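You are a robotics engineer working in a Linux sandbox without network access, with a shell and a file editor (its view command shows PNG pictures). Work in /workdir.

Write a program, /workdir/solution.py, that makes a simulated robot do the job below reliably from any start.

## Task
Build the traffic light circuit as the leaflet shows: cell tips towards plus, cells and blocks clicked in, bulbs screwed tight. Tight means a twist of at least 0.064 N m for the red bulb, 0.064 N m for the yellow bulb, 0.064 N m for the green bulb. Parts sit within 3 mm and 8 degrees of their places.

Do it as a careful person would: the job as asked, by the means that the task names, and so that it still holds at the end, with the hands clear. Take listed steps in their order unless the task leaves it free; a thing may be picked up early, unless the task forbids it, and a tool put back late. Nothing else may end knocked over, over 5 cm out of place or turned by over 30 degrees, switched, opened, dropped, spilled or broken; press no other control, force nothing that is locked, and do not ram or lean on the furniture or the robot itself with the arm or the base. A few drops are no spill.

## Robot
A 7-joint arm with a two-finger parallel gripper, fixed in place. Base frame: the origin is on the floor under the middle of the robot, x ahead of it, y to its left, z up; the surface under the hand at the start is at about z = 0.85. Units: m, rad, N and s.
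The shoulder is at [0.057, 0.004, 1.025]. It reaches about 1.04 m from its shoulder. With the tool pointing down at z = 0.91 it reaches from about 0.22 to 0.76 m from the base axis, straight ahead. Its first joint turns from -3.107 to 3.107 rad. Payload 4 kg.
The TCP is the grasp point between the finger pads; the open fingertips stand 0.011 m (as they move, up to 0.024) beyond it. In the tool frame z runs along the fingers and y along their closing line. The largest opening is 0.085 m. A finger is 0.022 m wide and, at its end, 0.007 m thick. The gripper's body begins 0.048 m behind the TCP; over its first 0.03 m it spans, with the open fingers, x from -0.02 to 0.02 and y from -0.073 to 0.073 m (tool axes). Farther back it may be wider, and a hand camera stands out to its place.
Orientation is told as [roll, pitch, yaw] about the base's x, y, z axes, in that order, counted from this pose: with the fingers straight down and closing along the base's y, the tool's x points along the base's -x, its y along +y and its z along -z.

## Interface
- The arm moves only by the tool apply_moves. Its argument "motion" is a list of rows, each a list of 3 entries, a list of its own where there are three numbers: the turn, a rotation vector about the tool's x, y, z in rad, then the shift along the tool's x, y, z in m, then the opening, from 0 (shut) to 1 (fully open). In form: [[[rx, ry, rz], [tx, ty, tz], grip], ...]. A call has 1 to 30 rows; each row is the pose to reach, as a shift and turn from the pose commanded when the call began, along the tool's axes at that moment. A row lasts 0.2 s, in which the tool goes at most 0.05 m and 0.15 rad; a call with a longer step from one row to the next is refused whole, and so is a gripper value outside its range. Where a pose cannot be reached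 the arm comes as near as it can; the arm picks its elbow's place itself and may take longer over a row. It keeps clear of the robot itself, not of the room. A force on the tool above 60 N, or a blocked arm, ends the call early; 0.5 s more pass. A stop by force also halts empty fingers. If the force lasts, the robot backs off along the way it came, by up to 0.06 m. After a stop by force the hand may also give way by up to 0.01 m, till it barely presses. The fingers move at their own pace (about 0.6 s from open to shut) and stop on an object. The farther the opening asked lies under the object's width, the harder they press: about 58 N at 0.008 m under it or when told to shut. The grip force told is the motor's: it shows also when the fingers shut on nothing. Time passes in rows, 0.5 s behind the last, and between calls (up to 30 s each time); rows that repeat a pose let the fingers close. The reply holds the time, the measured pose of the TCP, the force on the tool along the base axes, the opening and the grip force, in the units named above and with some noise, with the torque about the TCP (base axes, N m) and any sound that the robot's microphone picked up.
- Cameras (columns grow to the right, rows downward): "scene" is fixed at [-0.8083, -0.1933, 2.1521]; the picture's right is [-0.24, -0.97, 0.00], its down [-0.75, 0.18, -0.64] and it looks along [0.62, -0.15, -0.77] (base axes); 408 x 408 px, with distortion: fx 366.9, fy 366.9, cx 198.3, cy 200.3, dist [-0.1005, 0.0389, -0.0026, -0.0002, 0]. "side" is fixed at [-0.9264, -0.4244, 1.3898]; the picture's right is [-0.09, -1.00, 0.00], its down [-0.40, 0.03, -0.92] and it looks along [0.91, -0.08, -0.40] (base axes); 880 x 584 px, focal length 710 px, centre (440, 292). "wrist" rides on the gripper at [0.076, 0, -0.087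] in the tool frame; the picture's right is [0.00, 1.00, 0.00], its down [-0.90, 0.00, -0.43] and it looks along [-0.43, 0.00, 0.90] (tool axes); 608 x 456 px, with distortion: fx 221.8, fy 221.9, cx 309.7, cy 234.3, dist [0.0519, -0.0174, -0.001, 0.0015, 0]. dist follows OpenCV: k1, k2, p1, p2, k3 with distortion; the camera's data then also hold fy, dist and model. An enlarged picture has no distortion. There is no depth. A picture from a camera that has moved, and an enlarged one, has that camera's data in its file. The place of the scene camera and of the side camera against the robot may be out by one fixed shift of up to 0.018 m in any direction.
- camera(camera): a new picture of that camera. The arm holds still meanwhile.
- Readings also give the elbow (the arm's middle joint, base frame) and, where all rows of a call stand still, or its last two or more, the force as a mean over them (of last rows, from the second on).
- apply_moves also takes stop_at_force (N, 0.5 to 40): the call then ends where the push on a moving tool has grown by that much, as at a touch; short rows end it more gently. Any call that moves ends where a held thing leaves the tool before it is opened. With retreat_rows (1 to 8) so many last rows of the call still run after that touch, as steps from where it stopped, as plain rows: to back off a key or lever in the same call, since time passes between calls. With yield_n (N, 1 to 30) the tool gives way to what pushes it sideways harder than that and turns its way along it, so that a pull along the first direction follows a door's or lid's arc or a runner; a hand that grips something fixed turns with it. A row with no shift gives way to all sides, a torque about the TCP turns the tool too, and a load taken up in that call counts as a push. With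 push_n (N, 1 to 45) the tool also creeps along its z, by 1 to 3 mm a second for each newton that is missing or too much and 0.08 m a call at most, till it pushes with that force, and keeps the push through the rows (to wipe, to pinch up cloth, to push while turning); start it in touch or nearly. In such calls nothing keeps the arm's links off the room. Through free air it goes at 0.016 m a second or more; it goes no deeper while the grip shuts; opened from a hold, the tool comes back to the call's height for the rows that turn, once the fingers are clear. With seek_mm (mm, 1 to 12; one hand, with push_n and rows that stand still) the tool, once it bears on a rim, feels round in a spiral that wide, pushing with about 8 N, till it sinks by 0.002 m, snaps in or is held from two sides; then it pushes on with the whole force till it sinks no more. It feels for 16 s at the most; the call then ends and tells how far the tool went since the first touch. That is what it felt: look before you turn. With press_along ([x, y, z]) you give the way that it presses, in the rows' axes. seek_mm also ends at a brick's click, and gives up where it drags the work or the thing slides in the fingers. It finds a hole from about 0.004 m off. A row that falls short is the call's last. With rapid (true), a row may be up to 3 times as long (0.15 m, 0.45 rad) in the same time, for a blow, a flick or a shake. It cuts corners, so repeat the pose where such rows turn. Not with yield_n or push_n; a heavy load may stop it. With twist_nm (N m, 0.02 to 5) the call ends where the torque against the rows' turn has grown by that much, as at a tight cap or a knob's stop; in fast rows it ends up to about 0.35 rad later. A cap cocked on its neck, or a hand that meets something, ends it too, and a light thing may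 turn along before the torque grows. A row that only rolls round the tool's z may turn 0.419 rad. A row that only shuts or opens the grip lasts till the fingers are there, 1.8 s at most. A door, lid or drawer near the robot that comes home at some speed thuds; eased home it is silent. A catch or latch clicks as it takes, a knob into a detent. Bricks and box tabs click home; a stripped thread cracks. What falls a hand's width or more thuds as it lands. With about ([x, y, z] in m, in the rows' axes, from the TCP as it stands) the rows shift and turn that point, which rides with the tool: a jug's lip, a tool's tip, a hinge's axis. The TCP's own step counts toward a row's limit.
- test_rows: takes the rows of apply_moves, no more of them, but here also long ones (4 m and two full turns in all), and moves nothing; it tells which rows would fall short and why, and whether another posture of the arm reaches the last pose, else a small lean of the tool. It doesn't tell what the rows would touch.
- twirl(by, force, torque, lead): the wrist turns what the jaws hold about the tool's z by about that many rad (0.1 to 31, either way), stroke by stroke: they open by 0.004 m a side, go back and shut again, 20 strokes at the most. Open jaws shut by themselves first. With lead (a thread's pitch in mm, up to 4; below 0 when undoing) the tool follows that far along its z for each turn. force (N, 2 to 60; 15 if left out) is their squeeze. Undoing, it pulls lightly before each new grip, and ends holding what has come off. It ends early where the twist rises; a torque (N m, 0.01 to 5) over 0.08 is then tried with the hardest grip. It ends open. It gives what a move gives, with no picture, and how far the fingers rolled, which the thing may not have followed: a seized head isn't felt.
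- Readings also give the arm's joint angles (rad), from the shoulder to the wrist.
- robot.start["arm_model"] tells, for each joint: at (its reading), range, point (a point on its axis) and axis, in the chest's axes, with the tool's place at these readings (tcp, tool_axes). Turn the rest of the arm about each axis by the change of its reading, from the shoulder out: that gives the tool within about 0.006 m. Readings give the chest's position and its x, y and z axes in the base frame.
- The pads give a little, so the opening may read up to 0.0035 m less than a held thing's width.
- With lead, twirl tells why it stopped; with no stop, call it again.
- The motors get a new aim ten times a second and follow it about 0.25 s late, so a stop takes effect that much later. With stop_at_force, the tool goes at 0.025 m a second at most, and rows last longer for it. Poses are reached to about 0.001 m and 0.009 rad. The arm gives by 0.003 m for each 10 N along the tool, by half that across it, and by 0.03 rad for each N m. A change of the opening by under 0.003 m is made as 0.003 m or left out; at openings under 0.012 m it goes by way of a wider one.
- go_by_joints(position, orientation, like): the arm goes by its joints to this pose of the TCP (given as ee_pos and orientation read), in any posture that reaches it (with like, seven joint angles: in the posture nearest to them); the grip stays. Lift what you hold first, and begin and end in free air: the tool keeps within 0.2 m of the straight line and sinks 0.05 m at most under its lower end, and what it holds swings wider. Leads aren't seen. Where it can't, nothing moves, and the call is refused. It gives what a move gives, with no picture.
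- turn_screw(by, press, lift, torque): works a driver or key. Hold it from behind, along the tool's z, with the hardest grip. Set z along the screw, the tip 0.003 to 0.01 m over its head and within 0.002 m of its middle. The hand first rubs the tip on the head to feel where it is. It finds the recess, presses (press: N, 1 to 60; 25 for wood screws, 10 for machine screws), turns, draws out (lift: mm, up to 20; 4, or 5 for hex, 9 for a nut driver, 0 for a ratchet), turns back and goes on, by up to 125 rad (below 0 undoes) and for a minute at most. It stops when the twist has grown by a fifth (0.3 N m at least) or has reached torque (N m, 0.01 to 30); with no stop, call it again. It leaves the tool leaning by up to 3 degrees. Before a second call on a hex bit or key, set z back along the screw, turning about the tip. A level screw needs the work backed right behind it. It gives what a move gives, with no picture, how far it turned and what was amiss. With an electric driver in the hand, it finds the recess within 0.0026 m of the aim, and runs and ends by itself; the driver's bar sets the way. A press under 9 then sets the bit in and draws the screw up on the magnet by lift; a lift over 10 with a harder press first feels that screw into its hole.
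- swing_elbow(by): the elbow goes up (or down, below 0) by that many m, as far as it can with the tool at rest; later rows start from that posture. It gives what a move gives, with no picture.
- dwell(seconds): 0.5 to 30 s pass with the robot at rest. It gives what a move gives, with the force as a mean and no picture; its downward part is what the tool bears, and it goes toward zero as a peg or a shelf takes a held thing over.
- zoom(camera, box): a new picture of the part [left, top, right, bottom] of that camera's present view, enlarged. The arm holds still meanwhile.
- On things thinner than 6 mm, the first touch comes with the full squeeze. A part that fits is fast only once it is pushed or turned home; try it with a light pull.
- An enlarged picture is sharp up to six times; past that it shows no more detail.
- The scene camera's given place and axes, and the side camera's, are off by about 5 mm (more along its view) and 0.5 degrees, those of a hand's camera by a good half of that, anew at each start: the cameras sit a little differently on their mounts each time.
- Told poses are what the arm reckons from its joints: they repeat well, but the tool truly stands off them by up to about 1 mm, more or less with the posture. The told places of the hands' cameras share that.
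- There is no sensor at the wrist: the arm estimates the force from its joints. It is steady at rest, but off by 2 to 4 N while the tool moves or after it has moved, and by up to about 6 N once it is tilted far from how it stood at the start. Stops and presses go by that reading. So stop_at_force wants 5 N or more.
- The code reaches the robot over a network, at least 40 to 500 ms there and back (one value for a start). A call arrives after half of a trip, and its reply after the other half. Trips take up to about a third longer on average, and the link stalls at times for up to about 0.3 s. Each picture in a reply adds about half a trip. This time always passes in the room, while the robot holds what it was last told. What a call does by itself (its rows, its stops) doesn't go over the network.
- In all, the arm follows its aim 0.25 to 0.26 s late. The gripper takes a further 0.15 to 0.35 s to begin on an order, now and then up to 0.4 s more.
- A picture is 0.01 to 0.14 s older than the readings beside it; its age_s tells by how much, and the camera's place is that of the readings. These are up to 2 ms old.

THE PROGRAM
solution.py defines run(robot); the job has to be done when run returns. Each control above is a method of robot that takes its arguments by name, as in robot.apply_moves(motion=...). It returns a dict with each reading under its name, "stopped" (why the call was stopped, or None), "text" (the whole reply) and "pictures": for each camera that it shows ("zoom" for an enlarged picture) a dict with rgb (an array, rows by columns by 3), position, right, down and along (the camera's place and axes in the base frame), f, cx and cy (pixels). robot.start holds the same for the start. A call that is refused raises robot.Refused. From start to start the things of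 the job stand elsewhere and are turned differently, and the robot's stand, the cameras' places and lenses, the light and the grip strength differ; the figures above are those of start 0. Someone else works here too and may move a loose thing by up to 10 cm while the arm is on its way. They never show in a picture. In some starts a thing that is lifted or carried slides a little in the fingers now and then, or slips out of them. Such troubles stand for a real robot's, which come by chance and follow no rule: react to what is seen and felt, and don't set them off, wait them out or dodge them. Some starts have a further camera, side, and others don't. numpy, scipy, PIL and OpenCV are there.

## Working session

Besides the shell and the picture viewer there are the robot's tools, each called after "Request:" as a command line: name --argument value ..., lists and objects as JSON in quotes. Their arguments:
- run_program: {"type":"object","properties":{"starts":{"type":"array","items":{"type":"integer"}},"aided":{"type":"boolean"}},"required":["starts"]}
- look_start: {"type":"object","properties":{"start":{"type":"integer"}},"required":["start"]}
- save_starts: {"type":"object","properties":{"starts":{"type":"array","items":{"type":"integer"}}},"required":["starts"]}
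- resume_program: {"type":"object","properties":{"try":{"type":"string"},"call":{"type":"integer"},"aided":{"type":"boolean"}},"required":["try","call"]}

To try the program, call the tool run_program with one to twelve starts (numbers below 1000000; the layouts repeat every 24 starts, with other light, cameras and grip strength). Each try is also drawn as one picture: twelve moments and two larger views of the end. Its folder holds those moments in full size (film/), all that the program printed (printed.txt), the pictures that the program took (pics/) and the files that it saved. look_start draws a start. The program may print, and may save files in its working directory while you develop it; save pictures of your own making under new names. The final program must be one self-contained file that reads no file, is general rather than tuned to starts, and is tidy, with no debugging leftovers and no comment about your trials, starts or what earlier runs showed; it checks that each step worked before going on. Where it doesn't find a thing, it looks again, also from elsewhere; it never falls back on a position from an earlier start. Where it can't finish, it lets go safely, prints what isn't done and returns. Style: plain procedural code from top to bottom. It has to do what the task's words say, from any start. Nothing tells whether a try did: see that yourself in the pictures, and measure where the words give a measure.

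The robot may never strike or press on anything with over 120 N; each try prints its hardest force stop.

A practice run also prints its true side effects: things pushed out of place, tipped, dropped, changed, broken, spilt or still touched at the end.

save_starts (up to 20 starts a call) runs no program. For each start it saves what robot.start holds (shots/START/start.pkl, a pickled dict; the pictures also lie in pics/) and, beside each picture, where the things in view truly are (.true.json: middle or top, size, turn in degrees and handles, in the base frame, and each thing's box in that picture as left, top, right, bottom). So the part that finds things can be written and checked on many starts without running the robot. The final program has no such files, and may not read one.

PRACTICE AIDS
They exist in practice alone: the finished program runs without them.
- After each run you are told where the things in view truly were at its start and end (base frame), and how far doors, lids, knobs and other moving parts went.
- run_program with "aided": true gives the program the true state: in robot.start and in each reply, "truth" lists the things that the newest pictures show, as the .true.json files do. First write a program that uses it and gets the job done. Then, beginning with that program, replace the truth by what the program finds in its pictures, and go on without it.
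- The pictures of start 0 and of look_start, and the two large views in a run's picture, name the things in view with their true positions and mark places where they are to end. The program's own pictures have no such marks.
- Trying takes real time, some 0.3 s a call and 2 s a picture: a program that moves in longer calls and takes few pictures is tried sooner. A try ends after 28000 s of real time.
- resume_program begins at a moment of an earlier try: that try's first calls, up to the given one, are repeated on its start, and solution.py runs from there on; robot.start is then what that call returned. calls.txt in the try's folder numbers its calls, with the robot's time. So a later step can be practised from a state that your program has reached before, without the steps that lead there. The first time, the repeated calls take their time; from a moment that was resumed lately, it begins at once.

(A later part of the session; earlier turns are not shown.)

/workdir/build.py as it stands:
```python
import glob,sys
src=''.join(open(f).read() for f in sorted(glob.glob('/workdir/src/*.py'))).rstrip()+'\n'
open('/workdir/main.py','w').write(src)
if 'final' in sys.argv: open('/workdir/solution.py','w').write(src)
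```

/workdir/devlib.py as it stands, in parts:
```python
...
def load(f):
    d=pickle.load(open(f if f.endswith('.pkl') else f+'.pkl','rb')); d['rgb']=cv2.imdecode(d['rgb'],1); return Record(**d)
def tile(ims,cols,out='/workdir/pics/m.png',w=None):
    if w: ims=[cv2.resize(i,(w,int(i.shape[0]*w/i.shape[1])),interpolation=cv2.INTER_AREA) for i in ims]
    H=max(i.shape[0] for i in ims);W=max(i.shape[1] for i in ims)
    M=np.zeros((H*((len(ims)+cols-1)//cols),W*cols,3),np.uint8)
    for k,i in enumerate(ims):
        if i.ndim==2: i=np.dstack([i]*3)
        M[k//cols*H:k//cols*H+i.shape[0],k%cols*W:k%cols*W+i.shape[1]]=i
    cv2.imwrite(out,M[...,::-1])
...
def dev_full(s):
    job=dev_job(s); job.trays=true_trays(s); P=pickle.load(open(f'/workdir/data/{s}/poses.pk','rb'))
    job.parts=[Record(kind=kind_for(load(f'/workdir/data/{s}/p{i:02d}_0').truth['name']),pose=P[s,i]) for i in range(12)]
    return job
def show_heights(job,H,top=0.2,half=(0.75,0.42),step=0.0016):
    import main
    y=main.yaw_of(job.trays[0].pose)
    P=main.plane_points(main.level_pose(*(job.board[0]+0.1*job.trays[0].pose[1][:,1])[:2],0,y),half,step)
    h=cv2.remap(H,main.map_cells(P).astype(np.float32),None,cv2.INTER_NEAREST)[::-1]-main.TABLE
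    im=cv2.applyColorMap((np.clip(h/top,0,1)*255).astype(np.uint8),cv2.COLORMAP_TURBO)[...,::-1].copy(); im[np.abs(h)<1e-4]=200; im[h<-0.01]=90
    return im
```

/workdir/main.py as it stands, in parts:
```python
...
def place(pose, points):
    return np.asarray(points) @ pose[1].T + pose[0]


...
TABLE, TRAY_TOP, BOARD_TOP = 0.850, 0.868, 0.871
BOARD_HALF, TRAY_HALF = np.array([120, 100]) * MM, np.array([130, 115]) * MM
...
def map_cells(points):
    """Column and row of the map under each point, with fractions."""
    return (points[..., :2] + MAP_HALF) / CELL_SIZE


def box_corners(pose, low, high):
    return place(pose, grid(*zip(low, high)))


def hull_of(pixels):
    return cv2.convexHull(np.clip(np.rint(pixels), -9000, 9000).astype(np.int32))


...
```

```bash
cd /workdir && cat src/50_parts.py src/60_room.py; cat devlib.py; cat solution.py
```

```text
# ---------------------------------------------------------------- shapes of the parts

def lathe(*profile, sides=24):
    """Corners of a round piece along z, from (radius, height) pairs in mm."""
    angles = np.arange(sides) * 2 * np.pi / sides
    return np.array([(r * np.cos(a), r * np.sin(a), z) for r, z in profile for a in angles]) * MM


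def rounded_box(half, radius):
    corner = np.array(half) - radius + radius * np.vstack([np.eye(3), unit(1 - np.eye(3)), unit(np.ones(3))])
    return (grid(*[[-1, 1]] * 3)[:, None] * corner).reshape(-1, 3) * MM


def make_kind(family, colour, pieces, heart=0.0):
    """A part as convex pieces stacked along z; the first piece is its body, with its middle at heart."""
    return Record(family=family, colour=colour, heart=Z * heart * MM, name=f"{colour} {family}",
                  pieces=[Record(colour=name, points=points) for name, points in pieces],
                  spans=np.array([(points[:, 2].min(), points[:, 2].max()) for _, points in pieces]))


def block_kind(family, colour, body, *tops):
    pin = lathe((0.8, -22), (1.9, -20), (1.9, -10), sides=8)
    pins = [("brass", pin + Y * side * 9.5 * MM) for side in (-1, 1)]
    return make_kind(family, colour, [(body, rounded_box((11.9, 19.9, 9.9), 1.4)), *tops, *pins])


LIGHTS = ("red", "yellow", "green")
GLASS = lathe((8.9, -16), (12.9, -5), (13.3, 1), (13.1, 6), (11.4, 10), (8.3, 13.5), (4.3, 15.8))
CELL = make_kind("cell", "round", [("teal", lathe((12.2, -25), (13, -24.2), (13, 8.4))),
                                   ("white", lathe((13, 8.4), (13, 22.8), (12.2, 23.6))),
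                                   ("metal", lathe((3.5, 23.6), (3.5, 25), sides=8))], heart=-8)
FUSE = block_kind("fuse block", "blue", "blue", ("metal", lathe((3, -10), (3, 10), sides=8)[:, [0, 2, 1]] + Z * 13 * MM))
HOLDERS = [block_kind("holder", c, c, ("metal", lathe((9.5, 10), (9.5, 24)))) for c in LIGHTS]
BULBS = [make_kind("bulb", c, [(c, GLASS), ("brass", lathe((3, -29), (6.3, -26), (6.3, -16), sides=12))]) for c in LIGHTS]
BUTTONS = [block_kind("button block", c, "black", ("metal", lathe((9.3, 10), (9.3, 13))),
                      (c, lathe((7.4, 13), (7.4, 17.5), (5.9, 19)))) for c in LIGHTS]
KINDS = [CELL, FUSE, *HOLDERS, *BULBS, *BUTTONS]


def is_round(kind):
    return kind.family in ("cell", "bulb")


# ---------------------------------------------------------------- finding a part's pose

def ground(job, points):
    """Height of the table, tray or board under each point."""
    heights = np.full(points.shape[:-1], TABLE)
    for pose, half in [(tray.pose, TRAY_HALF) for tray in job.trays] + [(job.board, BOARD_HALF)]:
        heights[covers(pose, half, points)] = pose[0][2]
    return heights


def drawn(job, view, kind, positions, rotations, scale):
    """For each pose, a picture of which piece shows where (1 is the body, 0 the rest)."""
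    corners = []
    for piece in kind.pieces:
        points = piece.points @ rotations.transpose(0, 2, 1) + positions[:, None]
        if piece.colour == "brass":
            points[..., 2] = np.maximum(points[..., 2], ground(job, points.mean(1))[:, None])
        corners.append(np.clip(((project(view, points)[0] + 0.5) * scale - 0.5) * 16, -3e4, 3e4).astype(np.int32))
    eye = ((view.pose[0] - positions) * rotations[:, :, 2]).sum(-1)[:, None]
    orders = np.argsort(-np.maximum(kind.spans[:, 0] - eye, eye - kind.spans[:, 1]), axis=1).tolist()
    labels = np.zeros((len(positions), *np.round(np.array(view.rgb.shape[:2]) * scale).astype(int)), np.uint8)
    for k, order in enumerate(orders):
        for index in order:
            cv2.fillConvexPoly(labels[k], cv2.convexHull(corners[index][k]), index + 1, cv2.LINE_4, 4)
    return labels


def colour_map(job, view, name):
    if not hasattr(view, "colours"):
        view.colours = colours_of(view.rgb, job.balance)
    return view.colours["yellow" if name == "brass" else name]


def pixels_per_metre(view, point):
    return view.focal[0] / project(view, point)[1]


def likeness(job, views, kind, point):
    """A function that tells, for many poses near the point, how well each explains the pictures."""
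    tables = []
    for view in views:
        scale = min(1.0, 1 / (1.2 * MM * pixels_per_metre(view, point)))
        body = colour_map(job, view, kind.pieces[0].colour)
        gains = [0 * body]
        for piece in kind.pieces:
            has = colour_map(job, view, piece.colour)
            if piece.colour == "metal":
                gains.append(has - 0.5 * colour_map(job, view, "wood"))
            else:
                lacks = (1 - has) * (1 - colour_map(job, view, "dim") * (piece.colour != "yellow"))
                gains.append((has - lacks) * (1 if has is body or piece.colour == "white" else 2))
        gains.append(-body)
        size = tuple(np.round(np.array(view.rgb.shape[1::-1]) * scale).astype(int))
        tables.append((view, scale, np.stack([cv2.resize(g, size, interpolation=cv2.INTER_AREA).ravel() for g in gains])))

    def scores(positions, rotations):
        total = 0
        for view, scale, gains in tables:
            labels = drawn(job, view, kind, positions, rotations, scale)
            rows = labels.reshape(-1, labels.shape[2])
            rows[(cv2.dilate(rows, np.ones((5, 5), np.uint8)) > 0) & (rows == 0)] = len(gains) - 1
            total = total + np.take_along_axis(gains, labels.reshape(len(labels), -1), 0).sum(1)
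        return total / len(tables)

    return scores


def heart_of(job, views, colour, point, reach):
    """The middle of the part-sized patch of this colour that all pictures show near the point."""
    steps = np.arange(-reach, reach + 1e-6, 2 * MM)
    points = grid(point[0] + steps, point[1] + steps, np.arange(TABLE - 16 * MM, TABLE + 60 * MM, 3 * MM))
    total, inside = 0, 1
    for view in views:
        small = cv2.resize(colour_map(job, view, colour), None, fx=0.25, fy=0.25, interpolation=cv2.INTER_AREA)
        size = MM * pixels_per_metre(view, point) / 4
        pixels = project(view, points.reshape(len(steps), -1, 3))[0] / 4 - 0.375
        patch = cv2.GaussianBlur(small, (0, 0), 8 * size) - cv2.GaussianBlur(small, (0, 0), 24 * size)
        total = total + sample(patch, pixels).ravel()
        inside = inside * sample(small, pixels).ravel()
    weights = (inside + 1e-6) * (length(points - points[total.argmax()]) < 30 * MM)
    return weights @ points / weights.sum()


def edge_marks(job, view, kind, pose, reach):
    """Where the pieces' outlines are seen, and how many places on them were looked at."""
    labels = drawn(job, view, kind, pose[0][None], pose[1][None], 1.0)[0]
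    size = MM * pixels_per_metre(view, pose[0])
    side, stride = 4, max(0.2 * size, 0.5)
    count = max(int(reach / MM * size / stride), 3) + side
    offsets = np.arange(-count, count + 1) * stride
    marks, looked = [], 0
    for index, piece in enumerate(kind.pieces):
        corners = project(view, place(pose, piece.points))[0].astype(np.float32)
        ring = cv2.convexHull(corners, returnPoints=False)[:, 0]
        ring = np.r_[ring, ring[0]]
        sides = np.diff(corners[ring], axis=0)
        runs = np.r_[0, np.cumsum(length(sides))]
        at = np.arange(0.5 * size, runs[-1], 1.2 * size)
        points = np.stack([np.interp(at, runs, piece.points[ring, k]) for k in range(3)], 1)
        normals = unit(sides[np.searchsorted(runs, at) - 1])[:, ::-1] * [1, -1]
        pixels, _ = project(view, place(pose, points))
        inner = np.clip(np.rint(pixels - 2 * normals).astype(int), 0, np.array(labels.shape[::-1]) - 1)
        shown = (labels[inner[:, 1], inner[:, 0]] == index + 1) & (inner > 0).all(1) & (inner + 1 < labels.shape[::-1]).all(1)
        shown &= place(pose, points)[:, 2] > ground(job, place(pose, points)) - 2 * MM
        if not shown.any():
            continue
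        points, normals, pixels = points[shown], normals[shown], pixels[shown]
        lines = pixels[:, None] + normals[:, None] * offsets[:, None]
        has = sample(colour_map(job, view, piece.colour), lines)
        if piece.colour in ("red", "green", "teal", "blue", "black"):
            has = np.maximum(has, 0.5 * sample(colour_map(job, view, "dim"), lines))
        has = ndimage.uniform_filter1d(has, 3, axis=1)
        rgb = np.log(ndimage.gaussian_filter1d(sample(view.rgb, lines).astype(np.float32), 1, axis=1) + 25)
        jump = length(rgb[:, side + 1:1 - side] - rgb[:, side - 1:-1 - side])
        found, strength = peaks(jump * np.clip(has[:, :-2 * side] - 0.8 * has[:, 2 * side:] + 0.05, 0, 0.6))
        good = strength > 0.03
        looked += len(good) * (piece.colour not in ("metal", "brass"))
        marks.append(Record(view=view, index=index, points=points[good], normals=normals[good], main=piece.colour not in ("metal", "brass"),
                            pixels=(pixels + normals * found[:, None] * stride)[good]))
    return marks, looked


def fit_edges(job, views, kind, pose, spread=(0.01,) * 3 + (0.3,) * 3, reaches=(3 * MM, 2 * MM, 1.2 * MM, 0.8 * MM)):
    """Draws the pose onto the outlines seen; also tells the share of them that it then matches."""
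    for reach in reaches:
        found = [edge_marks(job, view, kind, pose, reach) for view in views]
        marks = [mark for some, _ in found for mark in some]
        if not any(mark.main for mark in marks):
            return pose, 0.0
        pose = nudged(pose, solve(lambda change: misses(nudged(pose, change), marks), spread, reach / 4))
    slack = max(0.5 * MM, 0.7 / pixels_per_metre(views[0], pose[0]))
    close = np.abs(misses(pose, [mark for mark in marks if mark.main])) < slack
    return pose, close.sum() / sum(looked for _, looked in found)


def turn_onto(start, goal):
    """The least turn that takes one direction to another."""
    axis = np.cross(start, goal)
    return turn(unit(axis + 1e-9 * X) * np.arctan2(length(axis), start @ goal))


def laid_flat(rotation):
    """The rotation with its most upright axis made plumb."""
    axis = rotation[:, np.abs(rotation[2]).argmax()]
    return turn_onto(axis, Z * np.sign(axis[2])) @ rotation


def search_pose(job, views, kind, heart):
    """The pose with its body near heart that explains the pictures best, and the share of outline matched."""
    scores, random = likeness(job, views, kind, heart), np.random.default_rng(1)
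    rotations = Rotation.random(300 if is_round(kind) else 1200, random_state=1).as_matrix()
    hearts = np.tile(heart, (len(rotations), 1))
    for keep, shift, angle in ((30, 2.5 * MM, 0.15), (16, 2 * MM, 0.12), (8, MM, 0.08), (4, 0.6 * MM, 0.04)):
        best = np.argsort(-scores(hearts - rotations @ kind.heart, rotations))[:keep]
        noise = random.normal(size=(240, 6)) * (np.arange(240) >= keep)[:, None]
        hearts = np.resize(hearts[best], (240, 3)) + noise[:, :3] * shift
        rotations = turn(noise[:, 3:] * angle) @ np.resize(rotations[best], (240, 3, 3))
    best = scores(hearts - rotations @ kind.heart, rotations).argmax()
    rolls = [rotations[best] @ turn(Y * quarter * np.pi / 2) for quarter in range(0, 4, 2 if is_round(kind) else 1)]
    fits = [fit_edges(job, views, kind, (hearts[best] - rotation @ kind.heart, rotation))
            for rotation in rolls + [laid_flat(rotation) for rotation in rolls]]
    values = scores(*map(np.array, zip(*[pose for pose, _ in fits]))) * [0.5 + share for _, share in fits]
    return (*fits[values.argmax()], values.max())


def cropped(job, view, point, radius):
    """The part of a picture round a point, or None if the picture does not show it."""
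    pixel, seen = in_sight(view, point)
    if not (seen and in_sight(view, point + 0.5 * radius * unit(grid(*[[-1.0, 1.0]] * 3)))[1].all()):
        return None
    low = np.maximum(pixel - radius * pixels_per_metre(view, point), 0).astype(int)
    high = (pixel + radius * pixels_per_metre(view, point)).astype(int)
    box = slice(low[1], high[1]), slice(low[0], high[0])
    colour_map(job, view, "wood")
    return Record(**{**vars(view), "rgb": view.rgb[box], "centre": view.centre - low,
                     "colours": {name: values[box] for name, values in view.colours.items()}})


def patches(job, views, colour):
    """Points where the pictures show a part-sized patch of this colour, the likeliest first."""
    step = 3 * MM
    points = plane_points((job.board[0] + Z * 2 * MM, np.eye(3)), (0.7, 0.7), step)
    has = np.nan_to_num(middle_of([from_above(view, points, colour_map(job, view, colour)) for view in views]))
    if colour == "black":
        has[covers(chain(job.board, level_pose(0, CELL_ROW * MM, 0, 0)), (0.068, 0.024), points)] = 0
    score = cv2.GaussianBlur(has, (0, 0), 7 * MM / step) - 1.3 * cv2.GaussianBlur(has, (0, 0), 24 * MM / step)
    found = (score == cv2.dilate(score, np.ones((11, 11)))) & (score > 0.1)
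    found &= length((points - job.arm.shoulder)[..., :2]) < 0.9
    return points[found][np.argsort(-score[found])]


def widest_spread(views, point, count):
    """Of the views, those that see the point sharpest and from the most different sides."""
    chosen = []
    while len(chosen) < min(count, len(views)):
        def worth(view):
            gaps = [length(unit(view.pose[0] - point) - unit(other.pose[0] - point)) for other in chosen]
            return min(gaps + [0.5]) * pixels_per_metre(view, point) ** 2
        chosen.append(max(views, key=worth))
    return chosen


def identify(job, views, kinds, point):
    """The part of these kinds, all of one body colour, that best explains the patch at the point."""
    views = widest_spread([crop for crop in (cropped(job, view, point, 0.05) for view in views) if crop], point, 3)
    if len(views) < 2:
        return None
    heart = heart_of(job, views, kinds[0].pieces[0].colour, point, 0.024)
    fits = [(*search_pose(job, views, kind, heart), kind) for kind in kinds]
    pose, share, value, kind = max(fits, key=lambda fit: fit[2])
    return Record(kind=kind, pose=pose, share=share, value=value)


# ---------------------------------------------------------------- what stands in the way

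CELL_SIZE, MAP_HALF = 2.5 * MM, 1.15
LEVELS = TABLE + np.r_[np.arange(0, 60, 5), np.arange(60, 160, 10), np.arange(160, 361, 25)] * MM


def map_cells(points):
    """Column and row of the map under each point, with fractions."""
    return (points[..., :2] + MAP_HALF) / CELL_SIZE


def box_corners(pose, low, high):
    return place(pose, grid(*zip(low, high)))


def hull_of(pixels):
    return cv2.convexHull(np.clip(np.rint(pixels), -9000, 9000).astype(np.int32))


def bare_pixels(job, view):
    """1 where the picture shows the table, a tray, the board or a known part."""
    bare = (colour_map(job, view, "table") > 0.5).astype(np.uint8)
    known = np.zeros_like(bare)
    shapes = [box_corners(job.board, (*-BOARD_HALF, -0.02), (*BOARD_HALF, 0))]
    shapes += [box_corners(tray.pose, (*-TRAY_HALF, -0.018), (*TRAY_HALF, 0)) for tray in job.trays]
    shapes += [place(part.pose, piece.points) for part in job.parts for piece in part.kind.pieces]
    for shape in shapes:
        pixels, depths = project(view, shape)
        if depths.min() > 0.03 and np.abs(pixels).max() < 1500:
            cv2.fillConvexPoly(known, hull_of(pixels), 1)
    spill = 2 * int(3.5 * MM * pixels_per_metre(view, view.pose[0] + 0.45 * view.pose[1][:, 2])) + 3
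    return cv2.morphologyEx(bare | cv2.dilate(known, np.ones((spill, spill))), cv2.MORPH_OPEN, np.ones((3, 3)))


def behind_front_edge(job, cells, bare):
    """Which cells lie behind the table's front edge: the longest side of its top that faces the robot."""
    _, labels = cv2.connectedComponents(cv2.morphologyEx(bare.astype(np.uint8), cv2.MORPH_OPEN, np.ones((9, 9))))
    top = labels == np.bincount(labels[labels > 0]).argmax()
    corners = cv2.convexHull(cells[top.ravel()].astype(np.float32))[:, 0]
    sides = np.roll(corners, -1, 0) - corners
    inward = unit(sides)[:, ::-1] * [-1, 1]
    front = (length(sides) * (((corners - job.arm.shoulder[:2]) * inward).sum(1) > 0)).argmax()
    return (cells - corners[front]) @ inward[front] > 12 * MM


def map_clutter(job, views):
    """Heights that things unknown may have: the lowest level at which pictures see past them."""
    count = int(2 * MAP_HALF / CELL_SIZE)
    cells = grid(np.arange(count), np.arange(count))[:, ::-1] * CELL_SIZE - MAP_HALF
    masks = [bare_pixels(job, view) for view in views]
    heights = np.full(len(cells), LEVELS[-1], np.float32)
    left = length(cells - job.board[0][:2]) < 0.8
    for level in LEVELS:
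        points = np.c_[cells[left], np.full(left.sum(), level)]
        votes, looks = np.zeros((2, len(cells)))
        for view, mask in zip(views, masks):
            pixels, seen = in_sight(view, points)
            columns, rows = np.rint(pixels[seen]).astype(int).T
            votes[np.flatnonzero(left)[seen]] += mask[rows, columns]
            looks[np.flatnonzero(left)[seen]] += 1
        free = votes >= np.clip(looks / 2, 1, 2)
        if level == TABLE:
            free |= ~behind_front_edge(job, cells, ((votes == looks) & (looks > 1)).reshape(count, count))
        heights[free] = level
        left &= ~free
    heights = cv2.morphologyEx(heights.reshape(count, count), cv2.MORPH_OPEN, np.ones((3, 3)))
    return cv2.morphologyEx(cut_to_tops(views, heights), cv2.MORPH_CLOSE, np.ones((7, 7)))


def cut_to_tops(views, heights):
    """Lowers each low thing to the highest level at which the pictures agree on many of its edges."""
    tones = [np.log(cv2.GaussianBlur(view.rgb[..., 0], (0, 0), 1.0).astype(np.float32) + 25) for view in views]
    labels, _ = ndimage.label(heights > LEVELS[1] - MM)
    for label, box in enumerate(ndimage.find_objects(labels), 1):
        box = tuple(slice(max(side.start - 3, 0), side.stop + 3) for side in box)
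        mine, patch = labels[box] == label, heights[box]
        if max(mine.shape) * CELL_SIZE > 0.4:
            continue
        rows, columns = np.mgrid[box][:, :len(mine), :mine.shape[1]] * CELL_SIZE - MAP_HALF
        levels, counts = LEVELS[LEVELS < min(patch[mine].max(), TABLE + 0.15)], []
        for level in levels:
            points = np.stack([columns, rows, np.full(rows.shape, level)], -1)
            layers = np.array([from_above(view, points, tone) for view, tone in zip(views, tones)])
            slopes = np.stack(np.gradient(layers, axis=(1, 2)), -1)
            looks = np.isfinite(slopes).all(-1).sum(0)
            slopes = np.nan_to_num(slopes / (length(slopes)[..., None] + 0.03))
            agreed = cv2.blur(length(slopes.sum(0)) / np.maximum(looks, 3), (3, 3)) > 0.5
            counts.append((agreed & mine & (patch > level)).sum())
        top = max([TABLE, *levels[np.array(counts) >= max(12, 0.3 * max(counts))]])
        if top < TABLE + 0.065:
            patch[mine] = np.minimum(patch[mine], top + 6 * MM)
    return heights


import pickle,cv2,os,glob,numpy as np
from types import SimpleNamespace as Record
def save(tag,v,**kw):
    d={k:x for k,x in vars(v).items() if k in('rgb','told','pose','focal','centre','dist','tool','gap')}; d['rgb']=cv2.imencode('.png',d['rgb'])[1]; d.update(kw); pickle.dump(d,open(tag+'.pkl','wb'))
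def load(f):
    d=pickle.load(open(f if f.endswith('.pkl') else f+'.pkl','rb')); d['rgb']=cv2.imdecode(d['rgb'],1); return Record(**d)
def tile(ims,cols,out='/workdir/pics/m.png',w=None):
    if w: ims=[cv2.resize(i,(w,int(i.shape[0]*w/i.shape[1])),interpolation=cv2.INTER_AREA) for i in ims]
    H=max(i.shape[0] for i in ims);W=max(i.shape[1] for i in ims)
    M=np.zeros((H*((len(ims)+cols-1)//cols),W*cols,3),np.uint8)
    for k,i in enumerate(ims):
        if i.ndim==2: i=np.dstack([i]*3)
        M[k//cols*H:k//cols*H+i.shape[0],k%cols*W:k%cols*W+i.shape[1]]=i
    cv2.imwrite(out,M[...,::-1])
STARTS=(0,3,5,7,8,11,13,16,20)
def dev_job(s):
    import main,os
    job=Record(arm=Record(shoulder=np.array([0.06,0,0])),mount_error=(np.zeros(3),np.eye(3)))
    f=f'/workdir/data/{s}/calib.pk'
    if os.path.exists(f): job.board,job.mount_error=pickle.load(open(f,'rb'))
    else:
        b,score=main.spot_board(job,[load(f'/workdir/data/{s}/ring{k}') for k in range(3)])
        views=[load(f) for f in sorted(glob.glob(f'/workdir/data/{s}/cal*.pkl'))]+[load(f'/workdir/data/{s}/sz{k}') for k in (0,1,9)]
        job.board,_=main.calibrate(job,views,b); pickle.dump((job.board,job.mount_error),open(f,'wb'))
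    def get(tag):
        v=load(f'/workdir/data/{s}/{tag}'); v.pose=main.chain(v.told,job.mount_error); return v
    job.get=get
    return job
PAL=dict(red=(255,0,0),yellow=(255,230,0),green=(0,220,0),teal=(0,200,220),blue=(30,30,255),black=(130,0,160),white=(255,255,255),wood=(110,80,50))
def paint(c): return np.clip(sum(c[k][...,None]*np.array(p) for k,p in PAL.items()),0,255).astype(np.uint8)
_dj=dev_job
def dev_job(s):
    import main
    job=_dj(s); job.balance=main.white_balance([job.get(f'cal{k}') for k in range(4)],job.board); return job
def kind_for(name):
    import main
    name={'fuse block':'blue fuse block'}.get(name,name).replace('bulb holder','holder')
    return [k for k in main.KINDS if k.name==name][0]
def true_trays(s):
    import main,tr
    return [Record(pose=main.level_pose(*t['centre'][:2],main.TRAY_TOP,t['yaw']*main.DEG),name=t['name']) for t in tr.truth(s%24) if t['name'] in('bulb board','plug block board')]
def overlay(job,v,kind,pose,marks=False):
    import main
    im=v.rgb.copy(); L=main.drawn(job,v,kind,pose[0][None],pose[1][None],1.0)[0]
    e=(L!=np.roll(L,1,0))|(L!=np.roll(L,1,1)); im[e]=(255,0,255)
    if marks:
        for m in main.edge_marks(job,v,kind,pose,0.0015)[0]:
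            for p in m.pixels: cv2.circle(im,tuple(np.rint(p).astype(int).tolist()),1,(0,255,255),-1)
    return im
def true_centre(kind,pose):
    import main
    P=np.vstack([p.points for p in kind.pieces]); return main.place(pose,(P.min(0)+P.max(0))/2)
TRAYS={0:[(.509,-.099,-135),(.091,-.503,-138)],5:[(.461,.202,-93),(.48,-.39,-90)],7:[(.509,-.099,-135),(.096,-.518,-134)],8:[(.58,-.241,-135),(.17,-.651,-135)],11:[(.686,-.134,-135),(.276,-.545,-135)],13:[(.58,-.099,-135),(.17,-.509,-135)],16:[(.651,-.170,-135),(.24,-.58,-135)],20:[(.6,-.098,-139),(.17,-.509,-135)]}
def true_trays(s):
    import main
    return [Record(pose=p,plan=pl) for p,pl in zip(pickle.load(open(f'/workdir/data/{s}/trays.pk','rb')),(main.BULB_TRAY,main.PLUG_TRAY))]
def dev_full(s):
    job=dev_job(s); job.trays=true_trays(s); P=pickle.load(open(f'/workdir/data/{s}/poses.pk','rb'))
    job.parts=[Record(kind=kind_for(load(f'/workdir/data/{s}/p{i:02d}_0').truth['name']),pose=P[s,i]) for i in range(12)]
    return job
def show_heights(job,H,top=0.2,half=(0.75,0.42),step=0.0016):
    import main
    y=main.yaw_of(job.trays[0].pose)
    P=main.plane_points(main.level_pose(*(job.board[0]+0.1*job.trays[0].pose[1][:,1])[:2],0,y),half,step)
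    h=cv2.remap(H,main.map_cells(P).astype(np.float32),None,cv2.INTER_NEAREST)[::-1]-main.TABLE
    im=cv2.applyColorMap((np.clip(h/top,0,1)*255).astype(np.uint8),cv2.COLORMAP_TURBO)[...,::-1].copy(); im[np.abs(h)<1e-4]=200; im[h<-0.01]=90
    return im
import sys,os; sys.path.insert(0,'/workdir')
from main import *
from devlib import *
import lib,tr
def transit(job,goal):
    q=posture(job.arm,goal)
    if q is None: print('no ik',goal[0]); return False
    ok=follow(job,swing_path(job,job.tool,goal,q))
    d,a=apart(job.tool,goal)
    if d>0.006 or a>0.03 or not ok: print('short',d,a,job.reply['stopped'],job.reply['joint angles'],q.round(2)); go_by_joints(job,goal,q)
    return True
def run(robot):
    s=int(os.getcwd().split('start')[-1]); T=tr.truth(s%24); D=f'/workdir/data/{s}/'; os.makedirs(D,exist_ok=True)
    job=open_job(robot); job.mount=(lib.CAMP,lib.CAMR)
    def sv(tag,v): save(D+tag,v,ee=job.tool)
    job.opening=0.0; move(job,shifted(job.tool,Z*(1.2-job.tool[0][2])))
    p=lookout(job,30*DEG,0.34,1.33); go_by_joints(job,p,posture(job.arm,p))
    for k,a in enumerate((30,-15,-60)):
        transit(job,lookout(job,a*DEG,0.34,1.33)); sv(f'ring{k}',wide_picture(job))
    b=[t for t in T if t['name']=='circuit board'][0]; c=np.array(b['centre']); a0=azimuth(job.arm,c); rb=length((c-job.arm.shoulder)[:2])
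    for k,(a,r) in enumerate([(a,0.34) for a in (0,-30,-60)]+[(a,0.6) for a in (-48,-24,0,24,48)]+[(a,0.34) for a in (60,30)]):
        transit(job,lookout(job,a0+a*DEG,r,1.33)); sv(f'sv{k}',wide_picture(job))
        sv(f'sz{k}',make_view(job,robot.zoom(camera='wrist',box=[152,40,456,268])['pictures']['zoom']))
    for k,(da,dr,lean,tw) in enumerate(((0,0,25,0),(0.2,-0.04,0,2.0),(-0.2,-0.04,0,-2.0),(0,0.12,-10,0),(0,-0.12,40,0))):
        if transit(job,lookout(job,a0+da,rb+dr,1.12,lean*DEG,tw)): sv(f'cal{k}',close_picture(job,c,0.11))
    P=[t for t in T if any(k in t['name'] for k in('holder','block','bulb','cell')) and 'board' not in t['name']]
    P.sort(key=lambda t:-azimuth(job.arm,np.array(t['centre'])))
    for i,t in enumerate(P):
        c=np.array(t['centre']); a=azimuth(job.arm,c); r=length((c-job.arm.shoulder)[:2])
        for k,(side,dr) in enumerate(((0.11,0.02),(0,-0.11),(-0.11,0.02))):
            rr=np.clip(r+dr,0.24,0.66 if k!=1 else 0.56)
            if transit(job,lookout(job,a+side/rr,rr,1.15)): save(D+f'p{i:02d}_{k}',close_picture(job,c,0.045),ee=job.tool,truth=t)
```

```bash
cd /workdir && cat lib.py tr.py t_find.py; ls runs runs/007_start0 | head -80; python3 -c "
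import pickle
d=pickle.load(open('shots/0/start.pkl','rb')); print(d.keys()); print(d['arm_model']); 
d=pickle.load(open('shots/7/start.pkl','rb')); print(d['ee_pos'],d['joint angles'],d['chest position']); print(d['arm_model'])"
```

```text
import numpy as np, time, pickle, cv2
from scipy.spatial.transform import Rotation as Rot
R0=np.diag([-1.,1,-1])
def rot(o): return Rot.from_euler('xyz',o).as_matrix()@R0
def ori(R): return Rot.from_matrix(R@R0.T).as_euler('xyz').tolist()
def rv(v): return Rot.from_rotvec(v).as_matrix()
def Rz(a): return rv([0,0,a])
def Ry(a): return rv([0,a,0])
def Rx(a): return rv([a,0,0])
def logR(R): return Rot.from_matrix(R).as_rotvec()
def down(yaw,tilt=0): return Rz(yaw)@Ry(-tilt)@R0   # tilt>0: fingers point forward (away from camera side)
class Arm:
    def __init__(s,start):
        m=start['arm_model']; s.at=np.array(m['at']); s.rng=np.array(m['range'])
        C=np.array(start['chest axes']).T; c=np.array(start['chest position'])
        s.pt=np.array(m['point'])@C.T+c; s.ax=np.array(m['axis'])@C.T
        s.ax/=np.linalg.norm(s.ax,axis=1)[:,None]
        s.p=C@np.array(m['tcp'])+c; s.R=rot(start['orientation'])
    def fk(s,q):
        R=np.eye(3);t=np.zeros(3);P=[];A=[]
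        Rs=Rot.from_rotvec(s.ax*(q-s.at)[:,None]).as_matrix()
        for i in range(7):
            P.append(R@s.pt[i]+t);A.append(R@s.ax[i])
            t=t+R@(s.pt[i]-Rs[i]@s.pt[i]);R=R@Rs[i]
        p=R@s.p+t;P=np.array(P);A=np.array(A)
        return p,R@s.R,np.vstack([np.cross(A,p-P).T,A.T]),P
    def ik(s,p,R,q,n=60):
        q=np.array(q,float)
        for k in range(n):
            a,B,J,P=s.fk(q); e=np.r_[p-a,logR(R@B.T)]
            Ji=J.T@np.linalg.inv(J@J.T+1e-4*np.eye(6))
            g=np.zeros(7);g[2]=-q[2]*0.3
            d=Ji@e+(np.eye(7)-Ji@J)@g
            d*=min(1,0.3/np.abs(d).max()); q=np.clip(q+d,s.rng[:,0],s.rng[:,1])
        return q,np.linalg.norm(e[:3]),np.linalg.norm(e[3:])
CAMP=np.array([0.0765,0,-0.087]); CAMR=np.array([[0,1,0],[-0.9025,0,-0.4307],[-0.4307,0,0.9025]]).T
def wrap(a): return (a+np.pi)%(2*np.pi)-np.pi
class Bot:
    def __init__(s,robot):
        s.r=robot; s.last=robot.start; s.arm=Arm(robot.start) if 'arm_model' in robot.start else Arm(pickle.load(open('/workdir/shots/0/start.pkl','rb'))); s.grip=s.last['finger_gap']/0.085 if s.last['finger_gap']<0.084 else 1.0; s.n=0
    def pose(s): return np.array(s.last['ee_pos']),rot(s.last['orientation'])
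    def q(s): return np.array(s.last['joint angles'])
    def posture(s,p,R):
        az=np.arctan2(p[1],p[0]-0.06); best=None
        for j7 in (-2.5,0,2.5):
            q,e,f=s.arm.ik(p,R,[az,.5,0,1.5,0,1.14,j7])
            c=e*100+f*10+abs(q[2])+abs(q[4])*0.3
            if best is None or c<best[0]: best=(c,q)
        return best[1]
    def jmove(s,p,R):
        s.last=s.r.go_by_joints(position=list(map(float,p)),orientation=ori(R),like=s.posture(p,R).tolist()); return s.last
    def move(s,p,R=None,grip=None,step=0.045,astep=0.14,hold=0,**kw):
        p0,Ra=s.pose(); R=Ra if R is None else R
        if grip is not None: s.grip=grip
        d=Ra.T@(np.array(p)-p0); w=logR(Ra.T@R)
        n=max(1,int(np.ceil(max(np.linalg.norm(d)/step,np.linalg.norm(w)/astep))))
        if n+hold>30:
            s.move(p0+(np.array(p)-p0)/2,Ra@rv(w/2),step=step,astep=astep); return s.move(p,R,step=step,astep=astep,hold=hold,**kw)
        rows=[[(w*k/n).tolist(),(d*k/n).tolist(),float(s.grip)] for k in list(range(1,n+1))+[n]*hold]
        s.last=s.r.apply_moves(motion=rows,**kw); return s.last
    def go(s,p,R):
        q=s.posture(p,R)
        if np.abs(q-s.q()).max()>1.6: s.jmove(p,R)
        else: s.move(p,R)
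    def setgrip(s,g):
        s.grip=g; s.last=s.r.apply_moves(motion=[[[0,0,0],[0,0,0],float(g)]]); return s.last
    def pix(s,X):
        p,R=s.pose(); c=CAMR.T@(R.T@(np.array(X)-p)-CAMP)
        u,_=cv2.projectPoints(c[None],np.zeros(3),np.zeros(3),np.array([[221.8,0,309.7],[0,221.9,234.3],[0,0,1]]),np.array([0.0519,-0.0174,-0.001,0.0015,0]))
        return u.ravel(),c[2]
    def zoom(s,X,half,tag=None):
        u,z=s.pix(X); h=max(38,half/z*221.8); w=h*4/3
        l=np.clip(u[0]-w,0,608-2*w);t=np.clip(u[1]-h,0,456-2*h)
        r=s.r.zoom(camera='wrist',box=[float(l),float(t),float(l+2*w),float(t+2*h)])
        pic=r['pictures']['zoom']; pic['tool']=s.pose(); pic['truth']=r.get('truth'); pic['gap']=s.last['finger_gap']
        if tag: pickle.dump(pic,open(f'{tag}.pkl','wb')); cv2.imwrite(f'{tag}.png',pic['rgb'][...,::-1])
        return pic
    def view(s,X,yaw,tilt,dist,off=0.0):
        R=down(yaw,tilt); dirc=R@CAMR@np.array([0,-np.sin(off),np.cos(off)])
        return np.array(X)-dirc*dist-R@CAMP,R
import json,sys,glob
def truth(s):
    T={}
    for c in ['side','scene','wrist']:
        try: d=json.load(open(f'/workdir/shots/{s}/pics/000_{c}.true.json'))
        except FileNotFoundError: continue
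        for t in d['things']:
            T[(t['name'],tuple(t['centre']))]=t
    return list(T.values())
if __name__=='__main__':
  for s in map(int,sys.argv[1:]):
    print('== start',s)
    for t in sorted(truth(s),key=lambda t:t['name']):
        print('  %-22s'%t['name'],t['centre'],t['size'],t['yaw'],t['tilt'],{k:v for k,v in t.items() if k not in('name','centre','size','yaw','tilt','box','foot_top_z')})
from devlib import *
from main import *
import time,sys
for s in map(int,sys.argv[1:]):
    job=dev_job(s); job.trays=true_trays(s); V=[job.get(f'sz{k}') for k in range(10)]; t0=time.time()
    P=pickle.load(open(f'data/{s}/poses.pk','rb')); T=[(kind_for(load(f'data/{s}/p{i:02d}_0').truth['name']),P[s,i]) for i in range(12)]
    got=set(); txt=''
    for colour in ('teal','blue','red','yellow','green','black'):
        kinds=[k for k in KINDS if k.pieces[0].colour==colour]; txt+='\n  '+colour+': '
        for p in patches(job,V,colour)[:7]:
            f=identify(job,V,kinds,p)
            if f is None: txt+='none; '; continue
            i=int(np.argmin([length(t[1][0]-f.pose[0]) for t in T])); d=length(T[i][1][0]-f.pose[0])
            ok=d<0.012 and T[i][0] is f.kind
            if ok: got.add(i)
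            ang=np.arccos(np.clip(T[i][1][1][:,2]@f.pose[1][:,2],-1,1))/DEG
            txt+=('OK(%.0f,%.0f)'%(d*1000,ang) if ok else 'WRONGKIND' if d<0.012 else 'x'+f.kind.family[:3])+' %.2f %.0f; '%(f.share,f.value)
    print(s,'missing',[(T[i][0].name,T[i][1][0].round(2)) for i in range(12) if i not in got],round(time.time()-t0),txt)
runs:
003_start0
004_start0
005_start0
006_start2
007_start0
008_start0
009_start0
010_start1
011_start0
011_start11
011_start13
011_start16
011_start20
011_start23
011_start3
011_start4
011_start5
011_start6
011_start7
011_start8
012_start3
013_start0
013_start11
013_start13
013_start16
013_start20
013_start5
013_start7
013_start8

runs/007_start0:
bulb_hand.pkl
bulb_hand.png
bulb_hover.pkl
bulb_hover.png
bulb_in.pkl
bulb_in.png
bulb_pre.pkl
bulb_pre.png
calls.txt
cell0_done.pkl
cell0_done.png
cell0_hand.pkl
cell0_hand.png
cell0_hover.pkl
cell0_hover.png
cell0_in.pkl
cell0_in.png
cell0_pre.pkl
cell0_pre.png
cell1_done.pkl
cell1_done.png
cell1_hand.pkl
cell1_hand.png
cell1_hover.pkl
cell1_hover.png
cell1_in.pkl
cell1_in.png
cell1_pre.pkl
cell1_pre.png
film
film.png
fuse_done.pkl
fuse_done.png
fuse_hand.pkl
fuse_hand.png
fuse_hover.pkl
fuse_hover.png
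fuse_in.pkl
fuse_in.png
fuse_pre.pkl
fuse_pre.png
holder_done.pkl
holder_done.png
holder_hand.pkl
holder_hand.png
holder_hover.pkl
holder_hover.png
holder_in.pkl
dict_keys(['stopped', 'text', 'clock', 'ee_pos', 'orientation', 'wrist_force', 'wrist_torque', 'finger_gap', 'grip_force', 'joint angles', 'elbow', 'chest position', 'chest axes', 'pictures', 'arm_model'])
{'at': [-2.437, -0.54821, -1.61757, 1.42314, -0.54943, 1.67063, -2.39145], 'range': [[-3.05433, 3.05433], [-2.19911, 2.19911], [-3.05433, 3.05433], [0.03491, 2.53073], [-3.05433, 3.05433], [-2.04204, 2.04204], [-3.05433, 3.05433]], 'point': [[0.06, 0.0, -0.1284], [0.0565, 0.0041, 0.0], [0.1359, 0.08, 0.1796], [0.2234, 0.1547, 0.3558], [0.3792, 0.0173, 0.3736], [0.4565, -0.0544, 0.3844], [0.4567, -0.0546, 0.2169]], 'axis': [[0.0, 0.0, 1.0], [0.6477, -0.7619, 0.0], [-0.397, -0.3376, -0.8535], [0.6192, 0.5879, -0.5206], [-0.7285, 0.6775, -0.1015], [0.6811, 0.7322, -0.0012], [-0.0005, 0.0021, 1.0]], 'slides': [False, False, False, False, False, False, False], 'tcp': [0.4567, -0.0549, 0.0749], 'tool_axes': [[-1.0, -0.0009, -0.0005], [-0.0009, 1.0, -0.0021], [0.0005, -0.0021, -1.0]]}
[0.0344, -0.3747, 1.1031] [-1.611, 0.148, 0.038, 1.513, -0.005, 1.48, -1.492] [-0.0, 0.0, 1.0248]
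{'at': [-1.61042, 0.148, 0.03857, 1.51303, -0.00593, 1.48056, -1.49156], 'range': [[-3.05433, 3.05433], [-2.19911, 2.19911], [-3.05433, 3.05433], [0.03491, 2.53073], [-3.05433, 3.05433], [-2.04204, 2.04204], [-3.05433, 3.05433]], 'point': [[0.06, 0.0, -0.1284], [0.0546, 0.0002, 0.0], [0.047, -0.0305, 0.2081], [0.0522, -0.062, 0.4161], [0.0423, -0.2694, 0.3974], [0.0342, -0.3746, 0.3878], [0.0344, -0.3747, 0.2204]], 'axis': [[0.0, 0.0, 1.0], [0.9992, -0.0396, 0.0], [0.0058, 0.1473, -0.9891], [0.997, -0.0777, -0.0057], [0.0779, 0.9929, 0.0899], [0.9969, -0.0783, 0.0002], [-0.0002, 0.0002, 1.0]], 'slides': [False, False, False, False, False, False, False], 'tcp': [0.0344, -0.3747, 0.0783], 'tool_axes': [[-1.0, -0.0009, -0.0002], [-0.0009, 1.0, -0.0002], [0.0002, -0.0002, -1.0]]}
```

View /workdir/start0/pics/000_side.png

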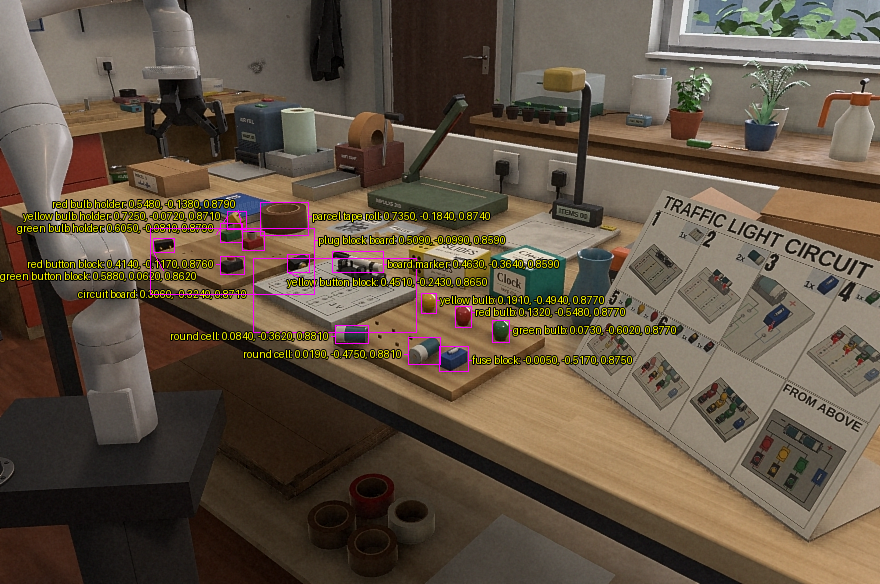

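```bash
cd /workdir && python3 build.py && cat > t_map.py <<'E'
from devlib import *
from main import *
ims=[]
for s in (0,5,8,13,16,20):
    job=dev_full(s); H=np.load(f'data/{s}/H.npy')
    for t in job.trays: cv2.fillConvexPoly(H,hull_of(map_cells(box_corners(t.pose,(*-TRAY_HALF,0),(*TRAY_HALF,0)))),TRAY_TOP)
    cv2.fillConvexPoly(H,hull_of(map_cells(box_corners(job.board,(*-BOARD_HALF,0),(*BOARD_HALF,0)))),BOARD_TOP)
    for p in job.parts:
        for pc in p.kind.pieces: cv2.fillConvexPoly(H,hull_of(map_cells(place(p.pose,pc.points))),1.2)
    ims.append(show_heights(job,H,half=(0.62,0.3),step=0.0016))
tile(ims,2)
E
rm -f pics/m.png; python3 t_map.py
```

```text
(no output)
```

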